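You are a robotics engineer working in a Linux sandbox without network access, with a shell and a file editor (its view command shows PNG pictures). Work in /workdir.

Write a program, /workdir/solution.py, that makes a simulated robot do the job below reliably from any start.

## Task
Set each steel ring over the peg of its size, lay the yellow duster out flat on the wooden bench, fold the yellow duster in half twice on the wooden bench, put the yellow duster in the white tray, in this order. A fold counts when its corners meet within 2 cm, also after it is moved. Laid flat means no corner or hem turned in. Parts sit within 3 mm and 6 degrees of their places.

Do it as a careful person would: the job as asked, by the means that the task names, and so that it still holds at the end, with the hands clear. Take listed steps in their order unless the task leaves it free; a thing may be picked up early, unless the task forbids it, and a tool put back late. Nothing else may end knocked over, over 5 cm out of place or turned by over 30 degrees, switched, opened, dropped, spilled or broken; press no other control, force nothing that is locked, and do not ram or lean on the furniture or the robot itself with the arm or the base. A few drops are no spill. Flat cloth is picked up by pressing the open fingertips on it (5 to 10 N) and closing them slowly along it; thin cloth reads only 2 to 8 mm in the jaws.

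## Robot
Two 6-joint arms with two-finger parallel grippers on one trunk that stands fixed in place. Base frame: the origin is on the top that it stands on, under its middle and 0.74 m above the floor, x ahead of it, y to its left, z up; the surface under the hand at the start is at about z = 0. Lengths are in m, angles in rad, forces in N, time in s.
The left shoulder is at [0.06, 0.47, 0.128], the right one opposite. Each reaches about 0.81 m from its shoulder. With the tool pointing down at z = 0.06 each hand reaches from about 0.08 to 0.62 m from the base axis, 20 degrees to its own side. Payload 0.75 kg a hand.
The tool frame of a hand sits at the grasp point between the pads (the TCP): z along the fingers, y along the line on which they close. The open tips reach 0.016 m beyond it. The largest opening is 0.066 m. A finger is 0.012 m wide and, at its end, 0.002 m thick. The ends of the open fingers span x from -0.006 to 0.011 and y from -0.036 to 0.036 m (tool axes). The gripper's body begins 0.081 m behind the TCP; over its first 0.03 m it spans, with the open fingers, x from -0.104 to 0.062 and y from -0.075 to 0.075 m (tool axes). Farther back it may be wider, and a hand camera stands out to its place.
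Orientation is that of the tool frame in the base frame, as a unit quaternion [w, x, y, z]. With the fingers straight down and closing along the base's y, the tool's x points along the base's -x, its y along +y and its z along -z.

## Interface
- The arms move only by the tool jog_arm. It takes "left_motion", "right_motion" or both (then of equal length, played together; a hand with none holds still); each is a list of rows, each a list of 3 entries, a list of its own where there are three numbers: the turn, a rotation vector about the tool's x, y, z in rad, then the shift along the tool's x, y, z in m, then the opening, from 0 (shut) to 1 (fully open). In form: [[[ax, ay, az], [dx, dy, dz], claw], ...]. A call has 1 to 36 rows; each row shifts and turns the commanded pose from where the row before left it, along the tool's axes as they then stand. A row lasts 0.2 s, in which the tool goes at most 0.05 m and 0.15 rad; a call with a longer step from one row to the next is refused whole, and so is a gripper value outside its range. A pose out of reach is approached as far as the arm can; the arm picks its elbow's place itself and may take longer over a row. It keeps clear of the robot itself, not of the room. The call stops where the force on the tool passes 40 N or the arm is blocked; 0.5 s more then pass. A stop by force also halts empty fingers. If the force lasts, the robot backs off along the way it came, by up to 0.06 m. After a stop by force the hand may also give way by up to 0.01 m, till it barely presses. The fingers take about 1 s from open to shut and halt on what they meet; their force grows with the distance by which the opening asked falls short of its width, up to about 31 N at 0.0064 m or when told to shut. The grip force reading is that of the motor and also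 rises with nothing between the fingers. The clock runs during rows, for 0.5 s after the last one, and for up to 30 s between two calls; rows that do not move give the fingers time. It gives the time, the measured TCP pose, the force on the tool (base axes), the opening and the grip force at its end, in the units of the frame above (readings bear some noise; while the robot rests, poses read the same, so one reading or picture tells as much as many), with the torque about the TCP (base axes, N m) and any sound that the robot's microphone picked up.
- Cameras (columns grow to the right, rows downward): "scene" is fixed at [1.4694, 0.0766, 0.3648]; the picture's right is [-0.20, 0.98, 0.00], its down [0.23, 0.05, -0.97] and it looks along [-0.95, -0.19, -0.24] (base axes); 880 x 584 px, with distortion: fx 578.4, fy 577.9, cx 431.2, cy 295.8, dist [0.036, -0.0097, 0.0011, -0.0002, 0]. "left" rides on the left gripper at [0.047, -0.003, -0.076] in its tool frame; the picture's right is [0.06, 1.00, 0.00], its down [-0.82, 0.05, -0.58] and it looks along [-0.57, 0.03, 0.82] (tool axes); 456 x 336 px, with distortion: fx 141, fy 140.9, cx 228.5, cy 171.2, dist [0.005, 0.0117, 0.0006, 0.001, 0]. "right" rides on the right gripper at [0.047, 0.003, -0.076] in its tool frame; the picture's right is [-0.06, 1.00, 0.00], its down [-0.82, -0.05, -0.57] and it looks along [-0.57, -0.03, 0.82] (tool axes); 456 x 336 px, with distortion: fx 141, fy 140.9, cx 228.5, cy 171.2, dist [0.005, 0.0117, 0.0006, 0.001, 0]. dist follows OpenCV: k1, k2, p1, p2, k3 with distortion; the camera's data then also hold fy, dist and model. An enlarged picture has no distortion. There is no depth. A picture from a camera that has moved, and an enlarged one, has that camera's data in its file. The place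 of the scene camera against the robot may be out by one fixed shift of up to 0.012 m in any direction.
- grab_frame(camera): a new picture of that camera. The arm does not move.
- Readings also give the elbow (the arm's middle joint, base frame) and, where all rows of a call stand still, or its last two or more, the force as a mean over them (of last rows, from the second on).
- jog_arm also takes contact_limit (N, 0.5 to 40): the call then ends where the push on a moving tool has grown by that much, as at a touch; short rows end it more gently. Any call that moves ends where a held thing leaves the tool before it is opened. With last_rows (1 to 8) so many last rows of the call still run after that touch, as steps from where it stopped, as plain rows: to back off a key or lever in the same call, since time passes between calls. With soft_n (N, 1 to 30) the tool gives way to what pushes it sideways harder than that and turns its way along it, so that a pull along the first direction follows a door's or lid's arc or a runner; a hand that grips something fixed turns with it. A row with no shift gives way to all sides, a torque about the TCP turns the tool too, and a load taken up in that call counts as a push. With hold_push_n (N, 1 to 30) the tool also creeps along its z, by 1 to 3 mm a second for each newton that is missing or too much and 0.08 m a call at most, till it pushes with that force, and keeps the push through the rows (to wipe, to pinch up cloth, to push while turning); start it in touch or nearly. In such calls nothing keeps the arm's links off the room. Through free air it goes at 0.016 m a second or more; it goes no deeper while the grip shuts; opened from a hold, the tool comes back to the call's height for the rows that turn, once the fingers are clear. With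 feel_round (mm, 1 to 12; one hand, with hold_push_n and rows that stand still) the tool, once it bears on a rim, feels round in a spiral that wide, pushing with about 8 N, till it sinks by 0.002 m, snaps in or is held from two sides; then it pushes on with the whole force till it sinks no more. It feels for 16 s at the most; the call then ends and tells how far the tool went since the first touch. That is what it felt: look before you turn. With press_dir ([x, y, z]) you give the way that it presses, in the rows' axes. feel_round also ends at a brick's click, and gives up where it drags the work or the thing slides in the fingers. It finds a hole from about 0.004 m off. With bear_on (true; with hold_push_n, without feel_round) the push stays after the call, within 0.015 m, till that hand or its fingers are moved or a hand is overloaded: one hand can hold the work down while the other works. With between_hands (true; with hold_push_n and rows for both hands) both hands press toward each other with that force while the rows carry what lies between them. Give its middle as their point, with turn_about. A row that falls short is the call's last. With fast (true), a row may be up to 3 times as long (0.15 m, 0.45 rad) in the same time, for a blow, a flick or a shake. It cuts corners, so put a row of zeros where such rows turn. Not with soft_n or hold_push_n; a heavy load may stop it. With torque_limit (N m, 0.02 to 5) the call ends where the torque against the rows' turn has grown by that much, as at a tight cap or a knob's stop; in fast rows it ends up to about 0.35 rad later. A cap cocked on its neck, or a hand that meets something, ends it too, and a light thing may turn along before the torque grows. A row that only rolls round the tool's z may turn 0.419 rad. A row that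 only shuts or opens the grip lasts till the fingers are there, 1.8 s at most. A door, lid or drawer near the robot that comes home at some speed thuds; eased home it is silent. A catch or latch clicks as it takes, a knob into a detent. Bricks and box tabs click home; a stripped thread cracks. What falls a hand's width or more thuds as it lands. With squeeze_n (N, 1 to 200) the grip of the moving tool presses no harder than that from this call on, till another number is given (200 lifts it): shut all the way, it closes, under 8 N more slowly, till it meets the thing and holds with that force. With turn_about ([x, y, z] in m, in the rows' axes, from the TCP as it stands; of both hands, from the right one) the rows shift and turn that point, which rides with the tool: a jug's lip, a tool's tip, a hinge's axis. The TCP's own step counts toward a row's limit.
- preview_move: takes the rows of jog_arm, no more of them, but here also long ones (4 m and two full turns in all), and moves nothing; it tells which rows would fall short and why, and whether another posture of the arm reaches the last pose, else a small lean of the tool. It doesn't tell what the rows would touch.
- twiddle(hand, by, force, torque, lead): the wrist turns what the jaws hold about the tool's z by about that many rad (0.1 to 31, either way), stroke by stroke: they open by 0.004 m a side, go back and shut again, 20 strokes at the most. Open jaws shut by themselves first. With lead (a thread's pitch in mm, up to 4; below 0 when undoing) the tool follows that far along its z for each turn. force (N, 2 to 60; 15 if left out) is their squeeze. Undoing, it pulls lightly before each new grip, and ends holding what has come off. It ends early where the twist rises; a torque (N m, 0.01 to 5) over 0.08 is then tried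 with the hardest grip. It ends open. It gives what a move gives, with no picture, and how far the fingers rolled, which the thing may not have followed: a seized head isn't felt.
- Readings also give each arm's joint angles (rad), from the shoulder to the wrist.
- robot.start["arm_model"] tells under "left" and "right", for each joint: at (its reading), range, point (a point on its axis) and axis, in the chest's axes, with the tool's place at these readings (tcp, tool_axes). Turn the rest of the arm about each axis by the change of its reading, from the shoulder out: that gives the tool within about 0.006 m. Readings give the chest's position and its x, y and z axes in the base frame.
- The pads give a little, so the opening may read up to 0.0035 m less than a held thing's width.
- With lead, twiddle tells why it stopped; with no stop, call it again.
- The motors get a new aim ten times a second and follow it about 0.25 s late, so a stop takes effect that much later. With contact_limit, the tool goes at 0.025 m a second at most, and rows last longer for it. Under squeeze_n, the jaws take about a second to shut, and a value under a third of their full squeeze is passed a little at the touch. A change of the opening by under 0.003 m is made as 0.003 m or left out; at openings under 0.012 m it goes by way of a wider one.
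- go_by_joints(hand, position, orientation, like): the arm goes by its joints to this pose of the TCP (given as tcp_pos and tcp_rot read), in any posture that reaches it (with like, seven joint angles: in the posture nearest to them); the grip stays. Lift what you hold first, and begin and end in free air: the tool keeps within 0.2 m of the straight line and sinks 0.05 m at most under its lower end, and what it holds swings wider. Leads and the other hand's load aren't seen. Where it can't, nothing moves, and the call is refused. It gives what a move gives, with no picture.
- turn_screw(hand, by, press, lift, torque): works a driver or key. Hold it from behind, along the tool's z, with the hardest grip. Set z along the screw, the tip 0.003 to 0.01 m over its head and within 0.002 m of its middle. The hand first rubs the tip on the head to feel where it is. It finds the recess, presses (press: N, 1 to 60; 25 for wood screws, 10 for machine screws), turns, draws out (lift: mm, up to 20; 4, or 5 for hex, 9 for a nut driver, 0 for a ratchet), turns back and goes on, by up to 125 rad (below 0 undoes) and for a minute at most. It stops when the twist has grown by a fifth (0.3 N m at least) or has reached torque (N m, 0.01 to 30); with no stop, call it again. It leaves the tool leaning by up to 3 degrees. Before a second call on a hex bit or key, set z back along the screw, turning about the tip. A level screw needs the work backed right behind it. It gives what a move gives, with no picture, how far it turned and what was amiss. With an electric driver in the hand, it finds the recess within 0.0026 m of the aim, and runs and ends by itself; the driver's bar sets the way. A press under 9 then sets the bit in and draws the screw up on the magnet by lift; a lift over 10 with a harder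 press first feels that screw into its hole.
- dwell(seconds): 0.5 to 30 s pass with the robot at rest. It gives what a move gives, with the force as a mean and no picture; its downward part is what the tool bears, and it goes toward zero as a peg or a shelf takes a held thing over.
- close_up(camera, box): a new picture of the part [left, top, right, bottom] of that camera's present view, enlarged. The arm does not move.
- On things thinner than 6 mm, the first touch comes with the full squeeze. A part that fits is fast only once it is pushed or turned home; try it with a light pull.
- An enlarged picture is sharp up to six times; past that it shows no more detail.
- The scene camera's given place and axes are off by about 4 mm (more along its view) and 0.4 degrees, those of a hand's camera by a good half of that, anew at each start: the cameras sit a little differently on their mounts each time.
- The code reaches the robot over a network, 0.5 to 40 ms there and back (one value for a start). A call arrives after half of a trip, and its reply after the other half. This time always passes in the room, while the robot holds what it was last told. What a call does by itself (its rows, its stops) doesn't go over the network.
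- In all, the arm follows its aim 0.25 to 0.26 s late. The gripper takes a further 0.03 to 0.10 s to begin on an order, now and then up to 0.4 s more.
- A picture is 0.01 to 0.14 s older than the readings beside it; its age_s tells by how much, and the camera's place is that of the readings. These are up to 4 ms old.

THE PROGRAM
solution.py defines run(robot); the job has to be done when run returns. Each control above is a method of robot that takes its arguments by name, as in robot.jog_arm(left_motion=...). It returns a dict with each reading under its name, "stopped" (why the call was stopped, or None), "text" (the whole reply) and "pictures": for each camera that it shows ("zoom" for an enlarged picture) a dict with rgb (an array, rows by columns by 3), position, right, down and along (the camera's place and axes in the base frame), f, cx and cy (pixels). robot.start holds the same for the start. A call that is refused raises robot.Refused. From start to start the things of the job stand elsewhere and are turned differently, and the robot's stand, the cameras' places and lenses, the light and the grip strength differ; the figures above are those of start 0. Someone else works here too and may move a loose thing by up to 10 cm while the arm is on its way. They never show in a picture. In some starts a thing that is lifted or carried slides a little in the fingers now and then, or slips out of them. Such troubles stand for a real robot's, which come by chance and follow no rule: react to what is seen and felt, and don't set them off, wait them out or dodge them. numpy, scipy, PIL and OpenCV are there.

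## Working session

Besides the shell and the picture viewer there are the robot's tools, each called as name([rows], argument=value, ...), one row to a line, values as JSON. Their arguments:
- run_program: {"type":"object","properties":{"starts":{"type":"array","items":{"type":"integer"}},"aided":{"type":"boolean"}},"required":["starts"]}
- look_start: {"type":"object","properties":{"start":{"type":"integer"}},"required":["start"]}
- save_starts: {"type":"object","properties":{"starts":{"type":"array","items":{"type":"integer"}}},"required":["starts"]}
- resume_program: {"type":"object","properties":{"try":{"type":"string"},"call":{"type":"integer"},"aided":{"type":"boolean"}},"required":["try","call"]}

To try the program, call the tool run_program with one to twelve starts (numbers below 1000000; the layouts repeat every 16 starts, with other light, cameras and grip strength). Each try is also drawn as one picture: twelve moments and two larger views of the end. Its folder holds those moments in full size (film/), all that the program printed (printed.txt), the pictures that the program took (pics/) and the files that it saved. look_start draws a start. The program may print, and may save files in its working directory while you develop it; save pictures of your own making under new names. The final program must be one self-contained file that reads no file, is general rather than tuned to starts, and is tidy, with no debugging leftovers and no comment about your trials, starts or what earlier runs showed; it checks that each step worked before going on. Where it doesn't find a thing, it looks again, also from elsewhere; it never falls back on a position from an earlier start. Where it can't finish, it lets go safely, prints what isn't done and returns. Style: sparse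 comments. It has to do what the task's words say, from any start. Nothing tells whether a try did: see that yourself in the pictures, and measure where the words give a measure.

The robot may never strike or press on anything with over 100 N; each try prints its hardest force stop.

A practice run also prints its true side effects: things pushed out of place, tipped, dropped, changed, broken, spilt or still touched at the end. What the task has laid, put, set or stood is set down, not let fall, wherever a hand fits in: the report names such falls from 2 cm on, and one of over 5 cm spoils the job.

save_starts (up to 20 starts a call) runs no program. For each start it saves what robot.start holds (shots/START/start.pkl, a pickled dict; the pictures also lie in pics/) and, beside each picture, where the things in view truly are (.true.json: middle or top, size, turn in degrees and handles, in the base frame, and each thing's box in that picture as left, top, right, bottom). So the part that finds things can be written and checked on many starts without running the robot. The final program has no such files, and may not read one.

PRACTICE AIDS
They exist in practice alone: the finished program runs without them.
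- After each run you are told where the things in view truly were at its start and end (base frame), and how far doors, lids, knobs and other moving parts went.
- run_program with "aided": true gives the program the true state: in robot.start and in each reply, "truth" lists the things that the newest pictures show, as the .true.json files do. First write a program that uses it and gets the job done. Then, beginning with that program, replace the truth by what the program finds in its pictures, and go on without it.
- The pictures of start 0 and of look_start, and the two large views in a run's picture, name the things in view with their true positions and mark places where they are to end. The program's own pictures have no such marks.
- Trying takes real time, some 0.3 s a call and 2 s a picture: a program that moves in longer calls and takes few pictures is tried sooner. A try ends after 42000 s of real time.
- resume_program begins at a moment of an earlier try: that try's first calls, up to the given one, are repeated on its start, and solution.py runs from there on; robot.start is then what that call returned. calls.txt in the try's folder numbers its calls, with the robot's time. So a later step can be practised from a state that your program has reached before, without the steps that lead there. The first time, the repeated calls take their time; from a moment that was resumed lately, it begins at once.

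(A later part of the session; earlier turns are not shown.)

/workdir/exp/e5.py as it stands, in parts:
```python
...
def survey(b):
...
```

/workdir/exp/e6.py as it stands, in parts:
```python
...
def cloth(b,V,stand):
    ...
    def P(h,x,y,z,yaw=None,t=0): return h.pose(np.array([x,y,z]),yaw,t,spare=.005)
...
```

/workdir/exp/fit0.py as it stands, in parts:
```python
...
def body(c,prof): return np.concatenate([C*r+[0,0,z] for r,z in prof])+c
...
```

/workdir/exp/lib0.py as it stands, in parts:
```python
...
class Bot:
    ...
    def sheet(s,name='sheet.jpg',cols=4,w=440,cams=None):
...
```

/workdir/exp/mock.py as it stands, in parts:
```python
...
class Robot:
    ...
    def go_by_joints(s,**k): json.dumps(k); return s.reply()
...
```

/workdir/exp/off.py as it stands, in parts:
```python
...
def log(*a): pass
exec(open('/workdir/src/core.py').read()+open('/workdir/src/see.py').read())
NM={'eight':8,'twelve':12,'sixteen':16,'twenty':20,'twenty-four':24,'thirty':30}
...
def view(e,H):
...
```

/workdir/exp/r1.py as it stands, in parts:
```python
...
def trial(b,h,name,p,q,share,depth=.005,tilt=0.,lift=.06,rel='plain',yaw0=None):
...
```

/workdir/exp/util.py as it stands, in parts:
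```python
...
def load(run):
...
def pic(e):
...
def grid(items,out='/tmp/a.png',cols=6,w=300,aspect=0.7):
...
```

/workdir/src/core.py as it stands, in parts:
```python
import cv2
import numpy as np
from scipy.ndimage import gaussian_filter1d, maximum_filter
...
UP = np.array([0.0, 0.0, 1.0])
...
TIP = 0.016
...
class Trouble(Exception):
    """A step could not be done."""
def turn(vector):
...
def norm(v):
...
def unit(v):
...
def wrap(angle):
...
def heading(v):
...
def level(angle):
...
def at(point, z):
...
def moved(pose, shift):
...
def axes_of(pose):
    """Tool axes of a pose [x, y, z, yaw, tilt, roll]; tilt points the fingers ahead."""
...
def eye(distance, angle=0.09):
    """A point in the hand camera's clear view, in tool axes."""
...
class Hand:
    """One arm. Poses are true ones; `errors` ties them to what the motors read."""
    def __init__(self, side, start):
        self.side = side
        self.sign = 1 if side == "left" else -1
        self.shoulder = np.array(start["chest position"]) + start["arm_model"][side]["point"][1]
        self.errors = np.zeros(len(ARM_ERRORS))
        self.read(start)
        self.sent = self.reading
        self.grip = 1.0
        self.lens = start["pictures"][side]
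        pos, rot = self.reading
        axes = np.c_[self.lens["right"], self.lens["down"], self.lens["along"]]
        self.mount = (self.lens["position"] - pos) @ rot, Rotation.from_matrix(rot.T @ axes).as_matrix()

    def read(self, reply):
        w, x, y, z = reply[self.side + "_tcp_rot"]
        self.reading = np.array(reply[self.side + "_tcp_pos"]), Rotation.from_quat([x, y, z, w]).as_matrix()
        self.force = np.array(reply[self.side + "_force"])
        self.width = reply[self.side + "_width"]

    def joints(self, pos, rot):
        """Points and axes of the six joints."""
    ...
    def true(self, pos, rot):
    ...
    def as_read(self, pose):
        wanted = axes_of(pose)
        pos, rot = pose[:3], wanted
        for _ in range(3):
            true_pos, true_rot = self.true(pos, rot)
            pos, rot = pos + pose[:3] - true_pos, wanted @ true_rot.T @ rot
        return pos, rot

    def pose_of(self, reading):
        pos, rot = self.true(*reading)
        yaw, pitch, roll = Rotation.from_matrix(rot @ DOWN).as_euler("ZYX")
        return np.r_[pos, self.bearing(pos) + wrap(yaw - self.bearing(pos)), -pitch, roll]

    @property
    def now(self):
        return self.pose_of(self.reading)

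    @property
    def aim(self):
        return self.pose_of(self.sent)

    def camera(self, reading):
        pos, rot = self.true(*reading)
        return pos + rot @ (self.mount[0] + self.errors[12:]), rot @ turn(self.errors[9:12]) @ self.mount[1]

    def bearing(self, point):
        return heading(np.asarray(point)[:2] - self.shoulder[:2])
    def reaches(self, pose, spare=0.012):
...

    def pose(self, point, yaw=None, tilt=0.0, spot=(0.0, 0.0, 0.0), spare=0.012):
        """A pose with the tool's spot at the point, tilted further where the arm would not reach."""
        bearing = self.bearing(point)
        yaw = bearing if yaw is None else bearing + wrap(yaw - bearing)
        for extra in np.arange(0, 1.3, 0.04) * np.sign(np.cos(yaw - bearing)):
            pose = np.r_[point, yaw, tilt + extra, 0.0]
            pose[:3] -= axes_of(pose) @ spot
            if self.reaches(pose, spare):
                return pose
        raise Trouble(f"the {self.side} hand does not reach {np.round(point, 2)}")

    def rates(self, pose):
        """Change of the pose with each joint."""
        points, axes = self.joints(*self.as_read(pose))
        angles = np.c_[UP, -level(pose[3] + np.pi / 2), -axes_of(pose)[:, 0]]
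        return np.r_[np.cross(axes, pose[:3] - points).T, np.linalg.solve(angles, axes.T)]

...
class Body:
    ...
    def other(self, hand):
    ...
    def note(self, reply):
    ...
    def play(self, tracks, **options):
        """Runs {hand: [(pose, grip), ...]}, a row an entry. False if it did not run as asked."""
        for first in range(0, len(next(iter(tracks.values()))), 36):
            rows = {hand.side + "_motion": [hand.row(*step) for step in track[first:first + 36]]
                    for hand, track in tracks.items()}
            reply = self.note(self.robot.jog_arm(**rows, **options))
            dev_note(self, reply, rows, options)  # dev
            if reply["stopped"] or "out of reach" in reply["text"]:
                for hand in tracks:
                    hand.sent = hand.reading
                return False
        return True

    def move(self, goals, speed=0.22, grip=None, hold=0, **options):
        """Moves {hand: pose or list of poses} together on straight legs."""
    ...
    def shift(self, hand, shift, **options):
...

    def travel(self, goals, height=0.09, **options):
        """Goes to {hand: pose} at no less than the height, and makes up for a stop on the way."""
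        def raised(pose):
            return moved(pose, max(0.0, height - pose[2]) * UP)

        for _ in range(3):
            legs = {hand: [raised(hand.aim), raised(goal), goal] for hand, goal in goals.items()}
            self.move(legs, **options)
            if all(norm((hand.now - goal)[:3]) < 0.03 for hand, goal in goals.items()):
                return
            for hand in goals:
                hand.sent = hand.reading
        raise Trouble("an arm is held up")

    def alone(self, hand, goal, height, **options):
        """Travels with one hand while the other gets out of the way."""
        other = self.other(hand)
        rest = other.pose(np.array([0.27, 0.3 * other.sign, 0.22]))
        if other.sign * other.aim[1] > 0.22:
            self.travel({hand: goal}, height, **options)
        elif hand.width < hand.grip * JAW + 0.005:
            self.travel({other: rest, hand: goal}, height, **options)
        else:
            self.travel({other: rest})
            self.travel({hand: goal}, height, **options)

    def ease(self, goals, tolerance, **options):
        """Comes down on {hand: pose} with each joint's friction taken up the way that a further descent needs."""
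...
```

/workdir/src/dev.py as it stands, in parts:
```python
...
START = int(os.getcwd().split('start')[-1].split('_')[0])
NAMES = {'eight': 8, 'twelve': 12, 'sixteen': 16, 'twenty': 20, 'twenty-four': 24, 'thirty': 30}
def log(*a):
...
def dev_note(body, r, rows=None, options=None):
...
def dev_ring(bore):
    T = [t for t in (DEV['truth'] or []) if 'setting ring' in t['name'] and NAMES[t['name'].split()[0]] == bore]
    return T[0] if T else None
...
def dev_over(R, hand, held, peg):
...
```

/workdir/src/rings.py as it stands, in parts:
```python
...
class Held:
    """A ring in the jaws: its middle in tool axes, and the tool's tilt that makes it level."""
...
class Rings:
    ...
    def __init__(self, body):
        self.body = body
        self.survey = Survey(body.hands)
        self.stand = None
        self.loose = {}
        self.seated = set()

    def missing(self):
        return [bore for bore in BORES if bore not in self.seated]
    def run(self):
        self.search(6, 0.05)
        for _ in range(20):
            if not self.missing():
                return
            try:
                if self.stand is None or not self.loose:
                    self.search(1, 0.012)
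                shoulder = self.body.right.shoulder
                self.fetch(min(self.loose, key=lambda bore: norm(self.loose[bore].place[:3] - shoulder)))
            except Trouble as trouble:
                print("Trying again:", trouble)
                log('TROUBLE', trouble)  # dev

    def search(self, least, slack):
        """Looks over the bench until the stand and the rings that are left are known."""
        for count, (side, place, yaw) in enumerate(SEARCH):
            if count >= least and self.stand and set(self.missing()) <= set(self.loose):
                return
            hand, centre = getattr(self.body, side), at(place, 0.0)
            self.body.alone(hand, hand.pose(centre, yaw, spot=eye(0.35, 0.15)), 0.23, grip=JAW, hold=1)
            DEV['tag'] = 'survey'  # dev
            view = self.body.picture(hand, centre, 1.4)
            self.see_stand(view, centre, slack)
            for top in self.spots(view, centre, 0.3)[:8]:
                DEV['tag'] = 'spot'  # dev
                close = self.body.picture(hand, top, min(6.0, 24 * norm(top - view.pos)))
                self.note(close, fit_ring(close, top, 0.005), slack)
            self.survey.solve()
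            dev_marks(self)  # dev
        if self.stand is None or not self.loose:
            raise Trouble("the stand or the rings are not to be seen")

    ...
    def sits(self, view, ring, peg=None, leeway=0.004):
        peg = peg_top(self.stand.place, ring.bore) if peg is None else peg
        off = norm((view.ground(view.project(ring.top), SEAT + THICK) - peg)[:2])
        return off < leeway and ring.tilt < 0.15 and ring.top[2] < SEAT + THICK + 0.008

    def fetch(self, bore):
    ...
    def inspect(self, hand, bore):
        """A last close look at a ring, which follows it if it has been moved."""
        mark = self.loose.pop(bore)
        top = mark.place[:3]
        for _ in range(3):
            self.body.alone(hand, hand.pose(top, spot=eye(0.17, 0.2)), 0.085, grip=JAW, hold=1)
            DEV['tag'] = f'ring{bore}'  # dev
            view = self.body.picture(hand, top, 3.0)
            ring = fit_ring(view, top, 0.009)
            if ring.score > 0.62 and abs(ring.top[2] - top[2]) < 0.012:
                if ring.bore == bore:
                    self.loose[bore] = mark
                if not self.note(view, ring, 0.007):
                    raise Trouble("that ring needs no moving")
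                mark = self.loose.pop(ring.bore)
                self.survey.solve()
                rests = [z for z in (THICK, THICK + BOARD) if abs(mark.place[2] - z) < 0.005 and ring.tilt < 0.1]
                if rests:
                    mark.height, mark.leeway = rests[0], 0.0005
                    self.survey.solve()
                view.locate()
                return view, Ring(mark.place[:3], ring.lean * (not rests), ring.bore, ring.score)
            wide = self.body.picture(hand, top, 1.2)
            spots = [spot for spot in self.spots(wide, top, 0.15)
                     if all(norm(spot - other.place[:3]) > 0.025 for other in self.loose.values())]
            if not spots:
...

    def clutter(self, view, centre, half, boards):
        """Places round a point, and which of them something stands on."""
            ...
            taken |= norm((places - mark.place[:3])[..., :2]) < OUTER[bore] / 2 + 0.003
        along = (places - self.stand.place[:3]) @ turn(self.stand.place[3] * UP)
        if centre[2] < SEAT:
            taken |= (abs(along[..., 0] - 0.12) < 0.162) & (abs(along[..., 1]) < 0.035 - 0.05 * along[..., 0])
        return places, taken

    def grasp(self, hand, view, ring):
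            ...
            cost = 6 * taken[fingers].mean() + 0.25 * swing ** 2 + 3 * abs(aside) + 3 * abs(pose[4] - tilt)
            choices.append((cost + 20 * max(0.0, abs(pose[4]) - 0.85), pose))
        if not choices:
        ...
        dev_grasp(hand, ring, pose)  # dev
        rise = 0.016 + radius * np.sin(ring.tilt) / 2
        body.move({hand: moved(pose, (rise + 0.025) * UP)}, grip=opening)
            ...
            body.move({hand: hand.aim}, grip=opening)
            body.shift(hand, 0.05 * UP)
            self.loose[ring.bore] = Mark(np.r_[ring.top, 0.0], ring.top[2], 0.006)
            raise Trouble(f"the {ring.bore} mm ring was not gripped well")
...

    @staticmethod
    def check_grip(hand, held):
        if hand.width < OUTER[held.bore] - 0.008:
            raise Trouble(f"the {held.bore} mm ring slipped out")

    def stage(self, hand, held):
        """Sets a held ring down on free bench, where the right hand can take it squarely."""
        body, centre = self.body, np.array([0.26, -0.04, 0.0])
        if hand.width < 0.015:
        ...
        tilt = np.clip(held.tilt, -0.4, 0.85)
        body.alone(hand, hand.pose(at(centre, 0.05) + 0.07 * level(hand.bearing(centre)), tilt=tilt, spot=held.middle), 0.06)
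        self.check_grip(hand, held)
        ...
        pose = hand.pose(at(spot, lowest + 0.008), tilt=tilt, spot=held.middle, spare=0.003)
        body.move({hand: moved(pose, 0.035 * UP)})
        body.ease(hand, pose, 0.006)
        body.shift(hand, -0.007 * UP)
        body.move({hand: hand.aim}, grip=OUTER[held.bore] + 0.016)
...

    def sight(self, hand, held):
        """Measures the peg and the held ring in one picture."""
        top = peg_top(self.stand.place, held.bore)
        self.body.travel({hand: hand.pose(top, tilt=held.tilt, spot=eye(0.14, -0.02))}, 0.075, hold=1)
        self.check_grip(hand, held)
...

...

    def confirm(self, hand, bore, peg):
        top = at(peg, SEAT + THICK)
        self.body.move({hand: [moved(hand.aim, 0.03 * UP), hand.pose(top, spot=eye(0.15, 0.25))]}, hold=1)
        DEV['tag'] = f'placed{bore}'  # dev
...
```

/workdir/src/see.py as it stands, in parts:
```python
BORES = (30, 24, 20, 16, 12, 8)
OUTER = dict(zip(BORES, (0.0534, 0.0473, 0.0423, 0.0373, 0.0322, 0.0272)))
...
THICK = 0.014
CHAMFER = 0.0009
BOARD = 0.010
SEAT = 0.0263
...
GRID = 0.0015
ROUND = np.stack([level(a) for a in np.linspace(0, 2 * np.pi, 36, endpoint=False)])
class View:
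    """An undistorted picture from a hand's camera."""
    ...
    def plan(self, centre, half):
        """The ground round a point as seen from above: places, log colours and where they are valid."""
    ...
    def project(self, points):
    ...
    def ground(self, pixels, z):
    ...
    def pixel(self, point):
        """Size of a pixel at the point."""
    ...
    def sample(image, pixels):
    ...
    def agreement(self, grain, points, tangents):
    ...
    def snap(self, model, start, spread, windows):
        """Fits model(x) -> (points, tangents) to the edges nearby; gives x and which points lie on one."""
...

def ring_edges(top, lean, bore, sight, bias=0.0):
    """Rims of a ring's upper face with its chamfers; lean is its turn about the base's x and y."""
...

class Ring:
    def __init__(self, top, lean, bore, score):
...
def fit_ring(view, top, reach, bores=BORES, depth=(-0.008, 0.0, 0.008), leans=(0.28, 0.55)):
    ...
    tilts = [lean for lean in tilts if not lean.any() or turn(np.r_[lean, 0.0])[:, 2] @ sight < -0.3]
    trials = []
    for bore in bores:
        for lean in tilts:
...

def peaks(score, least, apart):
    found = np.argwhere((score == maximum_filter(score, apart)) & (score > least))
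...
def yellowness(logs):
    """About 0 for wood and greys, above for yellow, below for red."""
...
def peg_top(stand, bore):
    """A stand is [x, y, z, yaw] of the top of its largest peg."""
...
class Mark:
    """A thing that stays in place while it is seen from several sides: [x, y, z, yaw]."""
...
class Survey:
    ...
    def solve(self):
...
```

```bash
cd /workdir && python3 - <<'E'
exec(open('/workdir/exp/off.py').read())
for s in (16,17,18,19,20,21,22,23,24,25,27,28):
    L=load(f'010_start{s}'); P={}
    for e in L:
        for t in e['truth'] or []:
            if 'centre' in t and any(k in t['name'] for k in('tray','stand','board','mat','shirt')): P.setdefault(t['name'],[]).append(t['centre'][:2])
    print(s,{k[:14]:(np.round(v[0],3).tolist(),round(float(np.ptp(v,axis=0).max()),3)) for k,v in P.items()})
e=[e for e in load('010_start24') if e['tag']=='flat'][0]
for t in e['truth']: print({k:v for k,v in t.items() if k!='box'}) if 'duster' in t['name'] else 0
E
```

```text
16 {'ring stand': ([0.53, -0.3], 0.174), 'red kit board': ([0.53, -0.22], 0.156), 'duster tray': ([0.584, 0.359], 0.0), 'blue t-shirt': ([0.338, -0.522], 0.0), 'blue kit board': ([0.395, 0.13], 0.0)}
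17 {'ring stand': ([0.53, -0.3], 0.002), 'red kit board': ([0.53, -0.22], 0.001), 'blue t-shirt': ([0.338, -0.522], 0.0), 'duster tray': ([0.585, 0.37], 0.0), 'blue kit board': ([0.395, 0.13], 0.0)}
18 {'ring stand': ([0.53, -0.3], 0.001), 'red kit board': ([0.53, -0.22], 0.0), 'blue t-shirt': ([0.338, -0.522], 0.0), 'duster tray': ([0.601, 0.35], 0.0), 'beige kit boar': ([0.395, 0.17], 0.0)}
19 {'ring stand': ([0.53, -0.3], 0.001), 'red kit board': ([0.53, -0.22], 0.0), 'duster tray': ([0.603, 0.338], 0.0), 'blue t-shirt': ([0.338, -0.522], 0.0)}
20 {'ring stand': ([0.53, -0.3], 0.002), 'red kit board': ([0.53, -0.22], 0.0), 'blue t-shirt': ([0.338, -0.522], 0.0), 'duster tray': ([0.597, 0.349], 0.0), 'blue kit board': ([0.395, 0.13], 0.0)}
21 {'ring stand': ([0.53, -0.3], 0.007), 'red kit board': ([0.53, -0.22], 0.0), 'duster tray': ([0.592, 0.347], 0.0), 'blue t-shirt': ([0.338, -0.522], 0.0), 'beige kit boar': ([0.395, 0.17], 0.0), 'grey kit board': ([0.088, 0.17], 0.0), 'green kit boar': ([0.088, 0.13], 0.0)}
22 {'ring stand': ([0.53, -0.3], 0.003), 'red kit board': ([0.53, -0.22], 0.0), 'blue t-shirt': ([0.338, -0.522], 0.0), 'duster tray': ([0.593, 0.353], 0.0), 'blue kit board': ([0.395, 0.13], 0.0)}
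23 {'ring stand': ([0.53, -0.3], 0.006), 'red kit board': ([0.53, -0.22], 0.0), 'blue t-shirt': ([0.338, -0.522], 0.0), 'duster tray': ([0.593, 0.354], 0.0), 'blue kit board': ([0.395, 0.13], 0.0)}
24 {'ring stand': ([0.53, -0.3], 0.002), 'red kit board': ([0.53, -0.22], 0.001), 'duster tray': ([0.601, 0.357], 0.0), 'blue t-shirt': ([0.338, -0.522], 0.0), 'beige kit boar': ([0.395, 0.17], 0.0), 'grey kit board': ([0.088, 0.17], 0.0)}
25 {'ring stand': ([0.53, -0.2], 0.009), 'blue t-shirt': ([0.338, -0.422], 0.0), 'red kit board': ([0.53, -0.12], 0.001), 'duster tray': ([0.597, 0.468], 0.0), 'beige kit boar': ([0.395, 0.27], 0.0), 'grey kit board': ([0.088, 0.27], 0.0), 'green kit boar': ([0.088, 0.23], 0.0)}
27 {'ring stand': ([0.53, -0.3], 0.009), 'red kit board': ([0.53, -0.22], 0.0), 'blue t-shirt': ([0.338, -0.522], 0.0), 'duster tray': ([0.585, 0.354], 0.0), 'blue kit board': ([0.395, 0.13], 0.0)}
28 {'ring stand': ([0.53, -0.3], 0.0), 'red kit board': ([0.53, -0.22], 0.0), 'duster tray': ([0.599, 0.339], 0.0), 'blue t-shirt': ([0.338, -0.522], 0.0)}
{'name': 'yellow duster', 'centre': [0.246, 0.088, 0.004], 'corners': [[0.164, 0.214, 0.011], [0.155, -0.067, 0.001], [0.361, -0.049, 0.006], [0.379, 0.241, 0.001]], 'top_z': 0.026, 'own_corners': [[0.155, -0.067, 0.001], [0.361, -0.049, 0.006], [0.379, 0.241, 0.001], [0.194, 0.2, 0.001]], 'lies_open': 0.71}
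```

```bash
cd /workdir && python3 - <<'E'
exec(open('/workdir/exp/off.py').read())
T={}
for e in load('010_start21'):
    for t in e['truth'] or []: T[t['name']]=t
for k,t in T.items():
    if 'board' in k or 'tray' in k: print(k,t.get('centre'),t.get('size'),t.get('turn'))
E
grep -B1 "held thing left" runs/01*/log.txt | cut -c1-230 | head -40
```

```text
white tray None [0.21, 0.21] None
red kit board [0.53, -0.22, 0.008] [0.23, 0.33, 0.016] None
duster tray [0.592, 0.347, 0.011] [0.22, 0.22, 0.022] None
beige kit board [0.395, 0.17, -0.189] [0.66, 0.25, 0.021] None
grey kit board [0.088, 0.17, -0.189] [0.66, 0.25, 0.021] None
green kit board [0.088, 0.13, -0.356] [0.72, 0.29, 0.038] None
runs/010_start17/log.txt-  [717s t=148.3 #143] R [0.607, -0.045, 0.045, 0.635, 0.561, 0.028] e [-0.5, -5.9, -25.2][18, -42, -25] F [14.5, 9.9, 0.7] w 52.6
runs/010_start17/log.txt:  [727s t=150.6 #144] R [0.416, -0.291, 0.123, 0.465, 0.519, -0.0] e [87.9, 116.2, -37.4][99, -13, -10] F [-3.0, -1.3, -1.4] w 0.0 stopped in row 6 (right hand): the held thing left the tool; the commanded
--
runs/010_start20/log.txt-  [1531s t=291.8 #290] R [0.256, -0.034, 0.024, 1.13, 0.053, 0.025] e [1.1, -5.8, -6.2][9, -14, -20] F [0.8, 0.8, 4.6] w 29.9
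runs/010_start20/log.txt:  [1540s t=293.8 #291] R [0.645, -0.298, 0.118, 0.286, 0.278, 0.0] e [-297.4, 196.1, -47.0][640, -202, -2] F [-0.5, 0.5, 0.1] w 0.0 stopped in row 5 (right hand): the held thing left the tool; the commande
--
runs/010_start20/log.txt-  [3188s t=501.5 #453] L [0.16, 0.192, 0.014, -0.847, 0.005, 0.0] e [1.0, 1.1, 4.0][9, -2, 2] F [1.1, -1.4, 3.5] w 35.7 R [0.165, -0.006, 0.02, 1.465, 0.015, -0.006] e [3.8, -3.1, 0.8][-9, -7, -1] F [1.0, 
runs/010_start20/log.txt:  [3253s t=505.6 #454] L [0.16, 0.192, 0.013, -0.847, 0.005, 0.0] e [-2.1, -1.8, 5.2][-2, 6, -5] F [-0.2, -2.9, 3.1] w 4.4 R [0.165, -0.006, 0.019, 1.465, 0.015, -0.006] e [-1.1, -0.1, 1.5][-3, 3, 4] F [0.
--
runs/010_start21/log.txt-  [615s t=119.3 #116] R [0.25, -0.046, 0.024, 1.133, 0.296, 0.025] e [4.1, -4.2, -6.3][4, -11, -18] F [0.3, -0.3, 4.5] w 25.2
runs/010_start21/log.txt:  [630s t=122.4 #117] R [0.685, -0.291, 0.122, 0.28, 0.445, 0.0] e [-141.1, 72.0, -23.7][284, -66, -11] F [2.0, 1.8, 1.6] w 0.0 stopped in row 11 (right hand): the held thing left the tool; the commanded p
--
runs/010_start21/log.txt-  [1950s t=364.9 #338] R [0.258, -0.039, 0.014, 1.13, 0.307, 0.018] e [2.4, -1.6, 3.5][6, 12, -17] F [0.2, -0.6, 5.1] w 25.0
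runs/010_start21/log.txt:  [1959s t=366.9 #339] R [0.683, -0.278, 0.123, 0.299, 0.479, 0.0] e [-358.8, 197.1, -48.6][702, -154, 3] F [1.4, 2.3, 0.6] w 0.0 stopped in row 5 (right hand): the held thing left the tool; the commanded 
--
runs/010_start24/log.txt-  [2827s t=435.1 #374] L [0.213, 0.186, 0.016, -0.993, 0.006, -0.001] e [-2.2, -2.2, 1.8][3, -4, 0] F [0.9, -1.0, 3.4] w 36.4 R [0.195, -0.015, 0.016, 0.927, 0.012, -0.0] e [-4.5, 3.0, 7.5][12, 4, 10] F [-
runs/010_start24/log.txt:  [2966s t=441.1 #375] L [0.213, 0.186, 0.015, -0.993, 0.006, -0.001] e [-1.0, -3.4, 2.9][1, 5, 0] F [-1.0, -0.1, 3.0] w 10.0 R [0.195, -0.015, 0.015, 0.927, 0.012, -0.0] e [-1.8, 1.4, 9.7][7, 8, 4] F [1.6
--
runs/010_start28/log.txt-  [1064s t=210.0 #204] R [0.254, -0.037, 0.023, 1.131, 0.292, 0.025] e [0.6, -2.9, -4.5][9, -10, -22] F [-1.3, -0.1, 3.4] w 25.0
runs/010_start28/log.txt:  [1074s t=212.1 #205] R [0.692, -0.309, 0.122, 0.249, 0.442, -0.0] e [-332.1, 200.6, -49.9][672, -150, -3] F [1.1, 1.5, 1.4] w 0.0 stopped in row 6 (right hand): the held thing left the tool; the commande
--
runs/010_start28/log.txt-  [1230s t=243.9 #230] R [0.252, -0.034, 0.023, 1.852, -0.352, 0.01] e [3.8, 1.6, 4.9][-3, 10, -10] F [0.0, 0.9, 3.7] w 53.5
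runs/010_start28/log.txt:  [1240s t=246.1 #231] R [0.468, -0.288, 0.107, 0.421, 0.003, -0.0] e [-162.3, 193.5, -30.4][1084, -275, 9] F [1.6, 3.4, 0.8] w 0.0 stopped in row 6 (right hand): the held thing left the tool; the commande
--
runs/012_start24/log.txt-  pic 3 left in30 shut
runs/012_start24/log.txt:  [2040s t=436.7 #13] L [0.352, 0.219, 0.078, -0.704, 0.006, -0.002] e [-5.4, 4.2, -11.3][6, -44, 1] F [-1.8, 2.0, 0.0] w 0.4 stopped in row 3 (left hand): the held thing left the tool; the commanded pose 
--
runs/012_start24/log.txt-  pic 8 right hem30 down
runs/012_start24/log.txt:  [2146s t=456.4 #28] R [0.345, -0.022, 0.012, 1.534, 0.014, -0.007] e [6.7, -0.1, 7.3][-11, 9, -6] F [-1.6, -3.4, 1.3] w 11.6 stopped in row 4 (right hand): the held thing left the tool; the commanded pos
--
runs/012_start24/log.txt-  pic 10 right hem30 shut
runs/012_start24/log.txt:  [2173s t=459.3 #32] R [0.339, -0.022, 0.082, 1.534, 0.014, -0.007] e [1.3, -5.6, -13.6][-5, -25, 8] F [-2.2, -3.9, -0.3] w 0.8 stopped in row 3 (right hand): the held thing left the tool; the commanded p
--
runs/013_start17/log.txt-  pic 1 left edge30 down
runs/013_start17/log.txt:  [2404s t=431.4 #9] L [0.344, 0.233, 0.01, 0.083, 0.006, -0.007] e [3.0, 5.2, 7.3][9, 6, 1] F [-0.6, 0.6, 3.8] w 11.2 stopped in row 4 (left hand): the held thing left the tool; the commanded pose is now 
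--
runs/013_start17/log.txt-  pic 3 left edge30 shut
runs/013_start17/log.txt:  [2430s t=434.4 #13] L [0.345, 0.227, 0.08, 0.083, 0.006, -0.007] e [-1.6, 3.6, -11.5][-2, -8, 15] F [-1.0, 0.6, -0.3] w 0.3 stopped in row 3 (left hand): the held thing left the tool; the commanded pose 
```

```bash
cd /workdir && cp src/core.py src/core_v1.py && cp src/rings.py src/rings_v1.py && cp src/see.py src/see_v1.py && python3 - <<'E'
import re
def sub(path, old, new, n=1):
    s=open(path).read(); assert s.count(old)>=1,(path,old); open(path,'w').write(s.replace(old,new) if n==0 else s.replace(old,new,n))
C='src/core.py'
sub(C,'''        self.grip = 1.0
        self.lens''','''        self.adrift = False
        self.grip = 1.0
        self.lens''')
sub(C,'''        self.width = reply[self.side + "_width"]
''','''        self.width = reply[self.side + "_width"]
        self.angles = reply[self.side + "_joint angles"]
''')
sub(C,'''    def camera(self, reading):''','''    @property
    def tips(self):
        pos, rot = self.true(*self.reading)
        return pos + TIP * rot[:, 2]

    def camera(self, reading):''')
s=open(C).read()
a=s.index('    def pose(self, point'); b=s.index('    def rates(')
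s=s[:a]+'''    def pose(self, point, yaw=None, tilt=0.0, spot=(0.0, 0.0, 0.0), spare=0.012, roll=0.0, loose=False):
        """A pose with the tool's spot at the point, tilted (if loose, also rolled) as far as the reach needs."""
        bearing = self.bearing(point)
        yaw = bearing if yaw is None else bearing + wrap(yaw - bearing)
        way = level(bearing - yaw)[:2] if loose else np.array([np.sign(np.cos(bearing - yaw)), 0.0])
        for extra in np.arange(0, 1.3, 0.04):
            pose = np.r_[point, yaw, np.array([tilt, roll]) + extra * way]
            pose[:3] -= axes_of(pose) @ spot
            if self.reaches(pose, spare):
                return pose
        raise Trouble(f"the {self.side} hand does not reach {np.round(point, 2)}")

'''+s[b:]
open(C,'w').write(s)
sub(C,'''                for hand in tracks:
                    hand.sent = hand.reading
                return False
        return True
''','''                lost = [hand for hand in tracks if reply["stopped"] or norm((hand.now - hand.aim)[:3]) > 0.03]
                for hand in tracks:
                    hand.adrift = True
                    hand.sent = hand.reading if hand in lost else hand.sent
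                if lost:
                    return False
        return True

    def anchor(self, hand):
        """Makes the arm's commanded pose known again after a stop."""
        pos, rot = hand.sent
        orientation = np.roll(Rotation.from_matrix(rot).as_quat(), 1).tolist()
        with suppress(self.robot.Refused):
            reply = self.note(self.robot.go_by_joints(hand=hand.side, position=pos.tolist(), orientation=orientation, like=hand.angles))
            dev_note(self, reply)  # dev
            hand.adrift = False
''')
sub(C,'''    def travel(self''','''    def rise(self, hand, z):
        """Goes straight up until the readings show the height."""
        for _ in range(3):
            if hand.now[2] < z:
                self.shift(hand, (z + 0.015 - hand.now[2]) * UP, speed=0.1)

    def travel(self''')
sub(C,'''goals.items()):
                return
            for hand in goals:
                hand.sent = hand.reading
''','''goals.items()):
                for hand, goal in goals.items():
                    if hand.adrift and goal[2] > 0.085:
                        self.anchor(hand)
                return
            for hand in goals:
                hand.sent, hand.adrift = hand.reading, True
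''')
sub(C,'import cv2\n','from contextlib import suppress\n\nimport cv2\n')
sub(C,'''        rest = other.pose(np.array([0.27, 0.3 * other.sign, 0.22]))
        if other.sign * other.aim[1] > 0.22:''','''        if other.sign * other.aim[1] > 0.3:''')
sub(C,'self.travel({other: rest, hand: goal}','self.travel({other: other.rest, hand: goal}')
sub(C,'self.travel({other: rest})','self.travel({other: other.rest})')
sub(C,'''    def camera(self, reading):''','''    @property
    def rest(self):
        return self.pose(np.array([0.3, 0.33 * self.sign, 0.23]))

    def camera(self, reading):''')

S='src/see.py'
s=open(S).read()
a=s.index('def ring_edges('); b=s.index('class Ring:')
s=s[:a]+'''def ring_edges(top, lean, bore, sight=None, bias=0.0):
    """Rims of a ring's upper face, with its chamfers if a line of sight is given; lean is its turn about x and y."""
    axes = turn(np.r_[lean, 0.0])
    spokes, axis = ROUND @ axes.T, axes[:, 2]
    outward = np.r_[spokes, -spokes]
    rims = np.r_[spokes * OUTER[bore] / 2, spokes * bore / 2000] + bias * outward
    if sight is None:
        rims -= CHAMFER * np.r_[0.45 * spokes, -spokes]
    else:
        rims -= CHAMFER * np.where(((outward + axis) @ sight < 0)[:, None], axis, outward)
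    return np.asarray(top)[..., None, :] + rims, np.cross(axis, outward)


'''+s[b:]
a=s.index('    trials = []\n'); b=s.index('def peaks(')
s=s[:a]+'''    sight = sight if len(bores) > 1 else None
    trials = []
    for bore in bores:
        for lean in tilts:
            tops = np.concatenate([places + unit(places - view.pos) * d for d in (depth if not lean.any() else (0.0,))])
            points, tangents = ring_edges(tops, lean, bore, sight)
            match = view.agreement(grain, points[:, ::2], tangents[::2]).mean(1)
            trials.append((match.max() - 0.1 * norm(lean), bore, np.r_[tops[match.argmax()], lean, 0.0]))
    grain = view.grain(max(1.0, 0.0005 / view.pixel(top)))

    def refine(bore, start, sight, windows):
        def model(x):
            return ring_edges(x[:3], x[3:5], bore, sight, x[5])
        x, _ = view.snap(model, start, np.array([0.006, 0.006, 0.006, 0.15, 0.15, 0.0001]), windows)
        return Ring(x[:3], x[3:5], bore, view.agreement(grain, *model(x)).mean())

    rings = [refine(bore, start, sight, (0.003, 0.002, 0.0012, 0.001))
             for _, bore, start in sorted(trials, key=lambda trial: -trial[0])[:4]]
    ring = max(rings, key=lambda ring: ring.score - 0.1 * ring.tilt - 4 * abs(ring.top[2] - top[2]))
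    face = refine(ring.bore, np.r_[ring.top, ring.lean, 0.0], None, (0.0012, 0.001))
    return Ring(face.top, face.lean, ring.bore, max(ring.score, face.score))


'''+s[b:]
open(S,'w').write(s)

R='src/rings.py'
sub(R,'''        self.seated = set()
''','''        self.seated = set()
        self.tried = {bore: [] for bore in BORES}
''')
sub(R,'''        self.search(6, 0.05)
        for _ in range(20):''','''        for count in range(24):''')
sub(R,'''                    self.search(1, 0.012)
                shoulder = self.body.right.shoulder
                self.fetch(min(self.loose, key=lambda bore: norm(self.loose[bore].place[:3] - shoulder)))
''','''                    self.search(*((1, 0.012) if count else (6, 0.05)))
                self.fetch(min(self.loose, key=self.effort))
''')
sub(R,'''    def search(self''','''    def effort(self, bore):
        return norm(self.loose[bore].place[:3] - self.body.right.shoulder) + 0.1 * len(self.tried[bore])

    def search(self''')
sub(R,'SEAT + THICK + 0.008','SEAT + THICK + 0.011')
sub(R,'''                rests = [z for z in (THICK, THICK + BOARD) if abs(mark.place[2] - z) < 0.005 and ring.tilt < 0.1]
                if rests:
                    mark.height, mark.leeway = rests[0], 0.0005
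                    self.survey.solve()
''','''                rest = THICK + self.ground_under(view, ring, mark.place[2])
                rests = ring.tilt < 0.1 and abs(mark.place[2] - rest) < 0.011
                if rests:
                    mark.height, mark.leeway = rest, 0.0005
                    self.survey.solve()
''')
sub(R,'''    def clutter(self''','''    @staticmethod
    def ground_under(view, ring, z):
        """Height of what a level ring lies on, told by the colour round it."""
        around = ring.top - THICK * UP + ROUND * (OUTER[ring.bore] / 2 + 0.008)
        red = (yellowness(view.sample(view.logs, view.project(around))) < -0.38).mean()
        return BOARD * (red > 0.55 or (red > 0.15 and z > THICK + BOARD / 2))

    def clutter(self''')
sub(R,'''        along = (places - self.stand.place[:3]) @ turn(self.stand.place[3] * UP)
        if centre[2] < SEAT:
''','''        if self.stand and centre[2] < SEAT:
            along = (places - self.stand.place[:3]) @ turn(self.stand.place[3] * UP)
''')
sub(R,'''            choices.append((cost + 20''','''            cost += sum(np.cos(yaw - tried) ** 6 for tried in self.tried[ring.bore][-3:])
            choices.append((cost + 20''')
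s=open(R).read()
a=s.index('        rise = 0.016 + radius'); b=s.index('    @staticmethod\n    def check_grip')
s=s[:a]+'''        body.ease({hand: moved(pose, (0.016 + radius * np.sin(ring.tilt) / 2) * UP)}, 0.0025, grip=opening)
        for push in range(3):
            if hand.now[2] < pose[2] + 0.002 or (push and hand.force[2] > 9):
                break
            body.shift(hand, (pose[2] - hand.now[2]) * UP, speed=0.06)
        if hand.now[2] < pose[2] + 0.006 + 0.008 * ring.tilt:
            body.move({hand: hand.aim}, grip=0.0)
            if -0.004 < hand.width - 2 * radius < 0.002:
                held = Held(hand, ring)
                body.rise(hand, hand.now[2] + 0.02)
                return held
            body.move({hand: hand.aim}, grip=opening)
        body.rise(hand, pose[2] + 0.035)
        self.tried[ring.bore].append(pose[3])
        self.loose[ring.bore] = Mark(np.r_[ring.top, 0.0], ring.top[2], 0.006)
        raise Trouble(f"the {ring.bore} mm ring was not gripped well")

'''+s[b:]
a=s.index('        for _ in range(3):\n            top = peg_top'); b=s.index('    def confirm(')
s=s[:a]+'''        for dither in (0.0, -0.0012, 0.0012):
            top = peg_top(self.stand.place, held.bore)
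            if not -0.3 < held.tilt < 0.6 or hand.pose(top + 0.025 * UP, None, held.tilt, held.middle, 0.003)[4] > held.tilt + 0.05:
                return False
            peg, seen = self.sight(hand, held)
            held.middle = seen.middle
            held.tilt += (seen.tilt - held.tilt) * (1.0 if abs(seen.tilt - held.tilt) > 0.05 else 0.7)
            over = peg + (THICK / 2 + 0.004) * UP + dither * level(hand.bearing(peg))
            goal = hand.pose(over, None, held.tilt, held.middle, 0.003)
            if goal[4] > held.tilt + 0.05 or held.tilt > 0.7:
                return False
            body.ease({hand: goal}, 0.0009)
            self.check_grip(hand, held)
            dev_over(self, hand, held, peg)  # dev
            for step in (0.008, 0.006, 0.005, 0.004, 0.004):
                body.shift(hand, -step * UP)
                sunk = goal[2] - hand.now[2]
                log('   sunk', (hand.now - goal) * 1000)  # dev
                if sunk > 0.0155 or hand.force[2] > 11:
                    break
            if sunk > 0.0125:
                body.move({hand: hand.aim}, grip=OUTER[held.bore] + 0.012)
                self.confirm(hand, held.bore, peg)
                return True
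            body.rise(hand, goal[2] + 0.012)
        return False

'''+s[b:]
open(R,'w').write(s)
sub(R,'''        body.move({hand: moved(pose, 0.035 * UP)})
        body.ease(hand, pose, 0.006)
''','''        body.move({hand: moved(pose, 0.05 * UP)})
        body.ease({hand: pose}, 0.006)
''')
sub(R,'''        body.shift(hand, 0.05 * UP)
        self.loose[held.bore]''','''        body.rise(hand, hand.now[2] + 0.03)
        self.loose[held.bore]''')
sub(R,'spot=held.middle), 0.06)','spot=held.middle), 0.1)')
sub(R,'spot=eye(0.14, -0.02))}, 0.075, hold=1)','spot=eye(0.14, -0.02))}, 0.1, hold=1)')
sub(R,'[moved(hand.aim, 0.03 * UP), hand.pose(top, spot=eye(0.15, 0.25))]','[moved(hand.aim, 0.045 * UP), hand.pose(top, tilt=0.2, spot=eye(0.16, 0.25))]')
E
python3 - <<'E'
import pickle
st=pickle.load(open('/workdir/shots/0/start.pkl','rb'))
for j in zip(st['arm_model']['left']['at'],st['arm_model']['left']['range']): print(j)
E
grep -n "dev_over\|OVER" runs/010_start1[789]/log.txt | head -20
```

```text
(0.86376, [-3.05433, 3.05433])
(0.04835, [-1.81514, 1.22173])
(0.0, [0.0, 0.0])
(1.39539, [0.03491, 3.10669])
(0.00052, [-3.05433, 3.05433])
(1.71932, [-1.8326, 2.19911])
(0.8608, [-3.05433, 3.05433])
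runs/010_start17/log.txt:114:OVER 20 [ 0.3  0.  12. ] 1
runs/010_start17/log.txt:136:OVER 20 [ 1.3  1.  14. ] 1
runs/010_start17/log.txt:160:OVER 20 [ 1.3  0.  12. ] 2
runs/010_start17/log.txt:191:OVER 24 [ 0.9  0.  13. ] 2
runs/010_start17/log.txt:226:OVER 16 [ 0.7  0.  13. ] 1
runs/010_start17/log.txt:332:OVER 12 [ 0.2 -1.  14. ] 1
runs/010_start17/log.txt:401:OVER 8 [-2.3  1.   8. ] 2
runs/010_start17/log.txt:468:OVER 30 [-0. -1. 12.] 8
runs/010_start18/log.txt:107:OVER 24 [ 0.9  0.  11. ] 2
runs/010_start18/log.txt:122:OVER 24 [ 1.9  0.  11. ] 2
runs/010_start18/log.txt:162:OVER 8 [-0.3 -1.  12. ] 5
runs/010_start18/log.txt:224:OVER 12 [-1.8  0.  11. ] 2
runs/010_start18/log.txt:246:OVER 12 [ 0.2  1.  14. ] 2
runs/010_start18/log.txt:270:OVER 12 [ 0.2 -1.  15. ] 2
runs/010_start18/log.txt:312:OVER 12 [ 0.2 -1.  16. ] 3
runs/010_start18/log.txt:331:OVER 12 [-0.8  0.  11. ] 3
runs/010_start18/log.txt:363:OVER 30 [ 1.  0. 11.] 0
runs/010_start18/log.txt:447:OVER 20 [1.3 0.  7. ] 1
runs/010_start18/log.txt:503:OVER 16 [ 1.7  1.  13. ] 1
runs/010_start18/log.txt:519:OVER 16 [ 0.7 -1.  11. ] 2
```

```bash
cd /workdir && cat > src/sheet.py <<'E'


SIDE = 0.289
TRAY = 0.11
RIM = 0.022


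def angle_between(a, b):
    """The turn about z that takes a to b, from 0 to a full turn."""
    return np.arctan2(np.cross(a, b)[..., 2], (a * b).sum(-1)) % (2 * np.pi)


def colours(view, centre, half):
    """Places round a point with their yellowness, warmth and light as against the bench's wood."""
    places, logs, valid = view.plan(centre, half)
    hue, red = yellowness(logs), logs[..., 0] - logs[..., 1]
    wood = valid & (red > 0.08) & (abs(hue) < 0.22)
    measures = np.stack([hue, logs[..., 0] - logs[..., 2], logs.mean(2)])
    usual = np.median(measures[:, wood], 1) if wood.sum() > 200 else np.array([0.0, 0.6, 4.8])
    yellow = valid & (hue - usual[0] > 0.2) & (red > -0.08) & (logs.max(2) > 3.9)
    return (places, valid, yellow, *(measures - usual[:, None, None]))


class Corner:
    """A place on the duster's outline: its tip, the two edges that leave it, and how unlike a bare corner it is."""

    def __init__(self, tip, edges, flaw=0.0):
        self.tip, self.edges, self.flaw = at(tip, 0.0), np.array(edges), flaw
        self.inward = unit(self.edges.sum(0))

    def beside(self, way, distance):
        """The place that far along the edge which runs most nearly that way."""
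        along = self.edges[(self.edges @ way).argmax()]
        inward = unit(self.inward - along * (self.inward @ along))
        return Corner(self.tip + along * distance, [inward, inward], self.flaw) if distance else self


class Sheet:
    """The duster as one picture shows it from above."""

    def __init__(self, view, centre, half, z=0.002):
        self.places, valid, yellow, hue, warmth, light = colours(view, at(centre, z), half)
        self.cloth = cv2.morphologyEx(yellow.astype(np.uint8), cv2.MORPH_OPEN, np.ones((3, 3)))
        contours = cv2.findContours(self.cloth, cv2.RETR_EXTERNAL, cv2.CHAIN_APPROX_NONE)[0]
        contour = max(contours, key=cv2.contourArea, default=None)
        if contour is None or cv2.contourArea(contour) * GRID ** 2 < 0.0008:
            raise Trouble("the duster is not to be seen")
        points = gaussian_filter1d(self.places[contour[::-1, 0, 1], contour[::-1, 0, 0]] * [1, 1, 0], 1, axis=0, mode="wrap")
        points = np.r_[points, points[:1]]
        run = np.r_[0, np.cumsum(norm(np.diff(points, axis=0)))]
        outline = np.stack([np.interp(np.arange(0, run[-1], 0.001), run, column) for column in points.T], 1)
        swept = np.cross(outline, np.roll(outline, -1, 0))[:, 2].sum() / 2
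        self.outline, self.area = outline[::int(np.sign(swept))], abs(swept) / SIDE ** 2
        self.middle = (outline.min(0) + outline.max(0)) / 2
        self.hidden = cv2.dilate(np.pad(~valid[1:-1, 1:-1], 1, constant_values=True).astype(np.uint8), np.ones((5, 5)))
        self.whole = self.value(self.hidden, self.outline).mean() < 0.02
        self.foreign = valid & ((hue < -0.3) | (warmth < -0.33)) & ~yellow
        smooth = cv2.GaussianBlur(light, (0, 0), 1.0)
        self.rough = np.hypot(*np.gradient(smooth)) * cv2.erode(self.cloth, np.ones((7, 7)))
        angles = angle_between(np.roll(self.outline, -22, 0) - self.outline, np.roll(self.outline, 22, 0) - self.outline)
        self.corners = [self.corner(index) for index in np.flatnonzero((-angles == maximum_filter(-angles, 51, mode="wrap")) & (angles < 2.25))
                        if not self.value(self.hidden, self.outline[index])]

    def value(self, image, points):
        cells = np.clip(np.round((points - self.places[0, 0]) / GRID).astype(int), 0, len(image) - 1)
        return image[cells[..., 0], cells[..., 1]]

    def corner(self, index):
        tip = self.outline[index]
        sides = [self.outline[(index + way * np.arange(8, 50)) % len(self.outline)] for way in (1, -1)]
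        edges = np.array([unit(side[-12:].mean(0) - side[:12].mean(0)) for side in sides])
        crook = max(np.ptp(np.cross(side, edge)[:, 2]) for side, edge in zip(sides, edges))
        meeting = np.linalg.lstsq(np.cross(UP, edges)[:, :2], [np.cross(UP, edge) @ side.mean(0) for side, edge in zip(sides, edges)], rcond=0.1)[0]
        blunt = norm(meeting - tip[:2])
        corner = Corner(meeting if blunt < 0.005 else tip, edges)
        inside = tip + np.mgrid[0.004:0.045:0.002, 0.004:0.045:0.002].T @ edges
        outside = tip - 0.008 * corner.inward + np.r_[0.005 * ROUND, 0.011 * ROUND]
        corner.parts = np.array([abs(angle_between(*edges) - np.pi / 2) / 0.3, crook / 0.004, min(2.0, max(0.0, blunt - 0.003) / 0.004),
                                 min(3.0, np.percentile(self.value(self.rough, inside), 95) / 0.03),
                                 4 * min(1.0, 4 * self.value(self.foreign, outside).mean()), 6 * self.value(self.cloth, outside).mean()])
        corner.flaw = corner.parts.sum()
        return corner

    def near(self, point, reach):
        """The best corner within reach of the point, if there is one."""
        close = [corner for corner in self.corners if norm(corner.tip - point) < reach]
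        return min(close, key=lambda corner: corner.flaw + 4 * norm(corner.tip - point) / reach, default=None)

    def frame(self):
        """Its four corners (near right, far right, far left, near left) if it has the shape of a rectangle."""
        box = np.c_[cv2.boxPoints(cv2.minAreaRect(self.outline[:, :2].astype(np.float32))), np.zeros(4)]
        box = box[np.argsort([heading(point - box.mean(0)) for point in box])]
        corners = [self.near(point, 0.04) for point in box]
        return corners if all(corners) and self.whole else None


def sides(corners):
    """Lengths of the right, far, left and near side."""
    tips = np.array([corner.tip for corner in corners])
    return norm(np.roll(tips, -1, 0) - tips)


def find_tray(view, centre, half):
    """[x, y, z, yaw] of the white square with the tray's size that stands out best from the wood."""
    places, valid, yellow, hue, warmth, light = colours(view, at(centre, RIM), half)
    white = (valid & (warmth < -0.28) & (light > -0.15))[::3, ::3].astype(np.float32)
    wood = (valid & ~yellow & (warmth > -0.2))[::3, ::3].astype(np.float32)
    offsets = np.mgrid[-42:43, -42:43].transpose(1, 2, 0) * 3 * GRID
    trials = []
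    for yaw in np.radians(np.arange(-45, 45, 5)):
        out = abs(offsets @ turn(yaw * UP)[:2, :2]).max(-1) - TRAY
        inner, outer = (out < 0) & (out > -0.03), (out > 0.003) & (out < 0.018)
        score = sum(cv2.filter2D(image, -1, (mask / mask.sum()).astype(np.float32), borderType=cv2.BORDER_CONSTANT)
                    for image, mask in ((white - wood, inner), (0.5 * wood - white, outer)))
        trials.append((score.max(), yaw, places[::3, ::3].reshape(-1, 3)[score.argmax()]))
    score, yaw, place = max(trials, key=lambda trial: trial[0])
    log('   tray', round(float(score), 2), place, round(np.degrees(yaw)))  # dev
    return np.r_[at(place, 0.0), yaw] if score > 0.75 else None
E
cat > exp/off.py <<'E'
"""offline helpers: exec(open('/workdir/exp/off.py').read())"""
import sys,time,os,pickle,json; sys.path.insert(0,'/workdir/exp')
from util import *
def log(*a): pass
exec(open('/workdir/src/core.py').read()+open('/workdir/src/see.py').read()+open('/workdir/src/sheet.py').read())
NM={'eight':8,'twelve':12,'sixteen':16,'twenty':20,'twenty-four':24,'thirty':30}
def truth(e): return {NM[t['name'].split()[0]]:t for t in e['truth'] or [] if 'setting ring' in t['name']}
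def thing(e,name): return ([t for t in e['truth'] or [] if name in t['name']]+[None])[0]
def hands(s):
    st=pickle.load(open(f'/workdir/shots/{s%16}/start.pkl','rb')); return {k:Hand(k,st) for k in ('left','right')}
def view(e,H):
    h=H[e['cam']]; h.read(e['read'])
    if 'errors' in e: h.errors=e['errors']
    return View(pic(e),h)
def dot(im,v,p,c=(0,255,0),r=3):
    for u in v.project(np.atleast_2d(p)): cv2.circle(im,(int(u[0]),int(u[1])),r,c,-1)
def drawn(v,s,scale=1):
    im=cv2.resize(v.rgb,None,fx=scale,fy=scale)
    cv2.polylines(im,[(v.project(s.outline)*scale).astype(np.int32)],True,(255,0,255),1)
    for c in s.corners:
        u=(v.project(c.tip)*scale).astype(int); w=(v.project(c.tip+c.inward*.02)*scale).astype(int); cv2.line(im,tuple(map(int,u)),tuple(map(int,w)),(0,0,255),2); cv2.putText(im,f'{c.flaw:.1f}',tuple(map(int,u)),0,.6,(0,0,0),2)
    return im
def middle_of(v): return v.ground(np.array(v.rgb.shape[1::-1])/2.,0.)
np.set_printoptions(precision=4,suppress=True,linewidth=200)
E
python3 - <<'E'
exec(open('/workdir/exp/off.py').read())
items=[]
for run,tags in [(f'010_start{s}',('pile','lay1','flat')) for s in (17,18,19,20,22,24,25,27)]+[('015_start24',('flat','far','near','look'))]:
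    H=hands(int(run.split('start')[1]))
    for e in load(run):
        if e['tag'] in tags and e['cam']!='scene':
            v=view(e,H); t0=time.time()
            try: s=Sheet(v,middle_of(v),.3 if e['tag'] in('pile','lay1','flat') else .08)
            except Trouble as t: print(run,e['tag'],t); continue
            T=thing(e,'yellow duster'); f=s.frame()
            best=min(s.corners,key=lambda c:c.flaw)
            K=np.array(T['own_corners'])*[1,1,0]
            print(run[-2:],e['tag'],'area %.2f'%s.area,T['lies_open'],s.whole,None if f is None else sides(f).round(3),'best',best.parts.round(1),'err',((best.tip-K[norm(K-best.tip).argmin()])*1000).round()[:2],round(time.time()-t0,2))
            items.append((drawn(v,s),run[-2:]+e['tag']))
grid(items,cols=6,w=330)
E
```

```text
17 pile area 0.28 0.27 True None best [0.1 0.4 0.  0.6 0.  0.4] err [14.  7.] 0.06
17 lay1 area 0.48 0.52 False None best [0.4 0.3 0.3 0.4 0.  0.5] err [-1.  7.] 0.05
17 flat area 0.70 0.7 False None best [0.4 0.8 0.5 0.4 0.  0.4] err [-2.  4.] 0.05
18 pile area 0.27 0.26 False None best [1.2 0.3 0.  3.  0.  0.6] err [61.  6.] 0.05
18 lay1 area 0.30 0.34 False None best [0.  0.5 0.3 0.7 0.  0.6] err [20. -4.] 0.05
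19 pile area 0.27 0.26 True None best [1.4 0.3 0.  3.  0.  0.6] err [70. -9.] 0.05
19 lay1 area 0.49 0.49 False None best [0.9 0.8 0.6 0.4 0.  0.5] err [ -1. -12.] 0.05
19 flat area 0.61 0.58 False None best [0.5 0.4 0.  0.5 0.  0.4] err [5. 2.] 0.05
20 pile area 0.33 0.29 False None best [0.6 3.3 1.2 3.  0.  0.3] err [-1. -9.] 0.05
20 lay1 area 0.60 0.63 False None best [0.  0.8 0.2 0.6 0.  0.4] err [-1. -8.] 0.05
20 flat area 0.67 0.66 False None best [0.1 0.5 0.4 0.5 0.  0.6] err [-1. -4.] 0.05
22 pile area 0.26 0.23 True None best [0.4 0.4 0.4 3.  0.  0.5] err [ 57. -31.] 0.05
22 lay1 area 0.17 0.21 False None best [3.2 1.3 2.  1.4 0.  0.4] err [ 26. -10.] 0.05
22 flat area 0.39 0.39 False None best [1.2 1.  0.9 0.6 0.  0.6] err [  8. -10.] 0.05
24 pile area 0.25 0.24 True None best [0.8 1.5 1.2 1.9 0.  0.5] err [-38. -24.] 0.06
24 lay1 area 0.35 0.39 False None best [0.3 0.2 0.1 0.3 0.  0.5] err [1. 2.] 0.05
24 flat area 0.73 0.71 False None best [0.5 0.6 0.  0.3 0.  0.4] err [-1.  0.] 0.05
25 pile area 0.28 0.27 True None best [1.5 0.7 0.4 1.  0.  0.6] err [35. 17.] 0.05
25 lay1 area 0.24 0.28 False None best [0.3 0.4 0.  0.5 0.  0.5] err [  0. -14.] 0.05
27 pile area 0.31 0.26 False None best [0.1 1.3 0.1 0.7 0.  0.5] err [21. 33.] 0.06
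24 look area 0.09 0.71 False None best [0.3 0.4 0.2 1.  0.  0.4] err [1. 6.] 0.01
24 look area 0.09 0.71 False None best [0.4 0.5 0.  0.4 0.  0.4] err [0. 4.] 0.01
24 near area 0.09 0.89 False None best [0.5 0.4 0.  0.6 0.  0.4] err [-3.  3.] 0.01
24 near area 0.09 0.89 False None best [0.4 0.5 0.  0.5 0.  0.3] err [3. 5.] 0.01
24 flat area 0.89 0.89 False None best [0.6 0.5 0.3 0.6 0.  0.5] err [-4.  3.] 0.05
24 far area 0.09 0.89 False None best [0.1 1.8 0.  1.6 0.  0.4] err [10. -2.] 0.01
24 far area 0.11 0.89 False None best [0.1 0.4 0.  1.1 4.  0.4] err [32.  6.] 0.01
```

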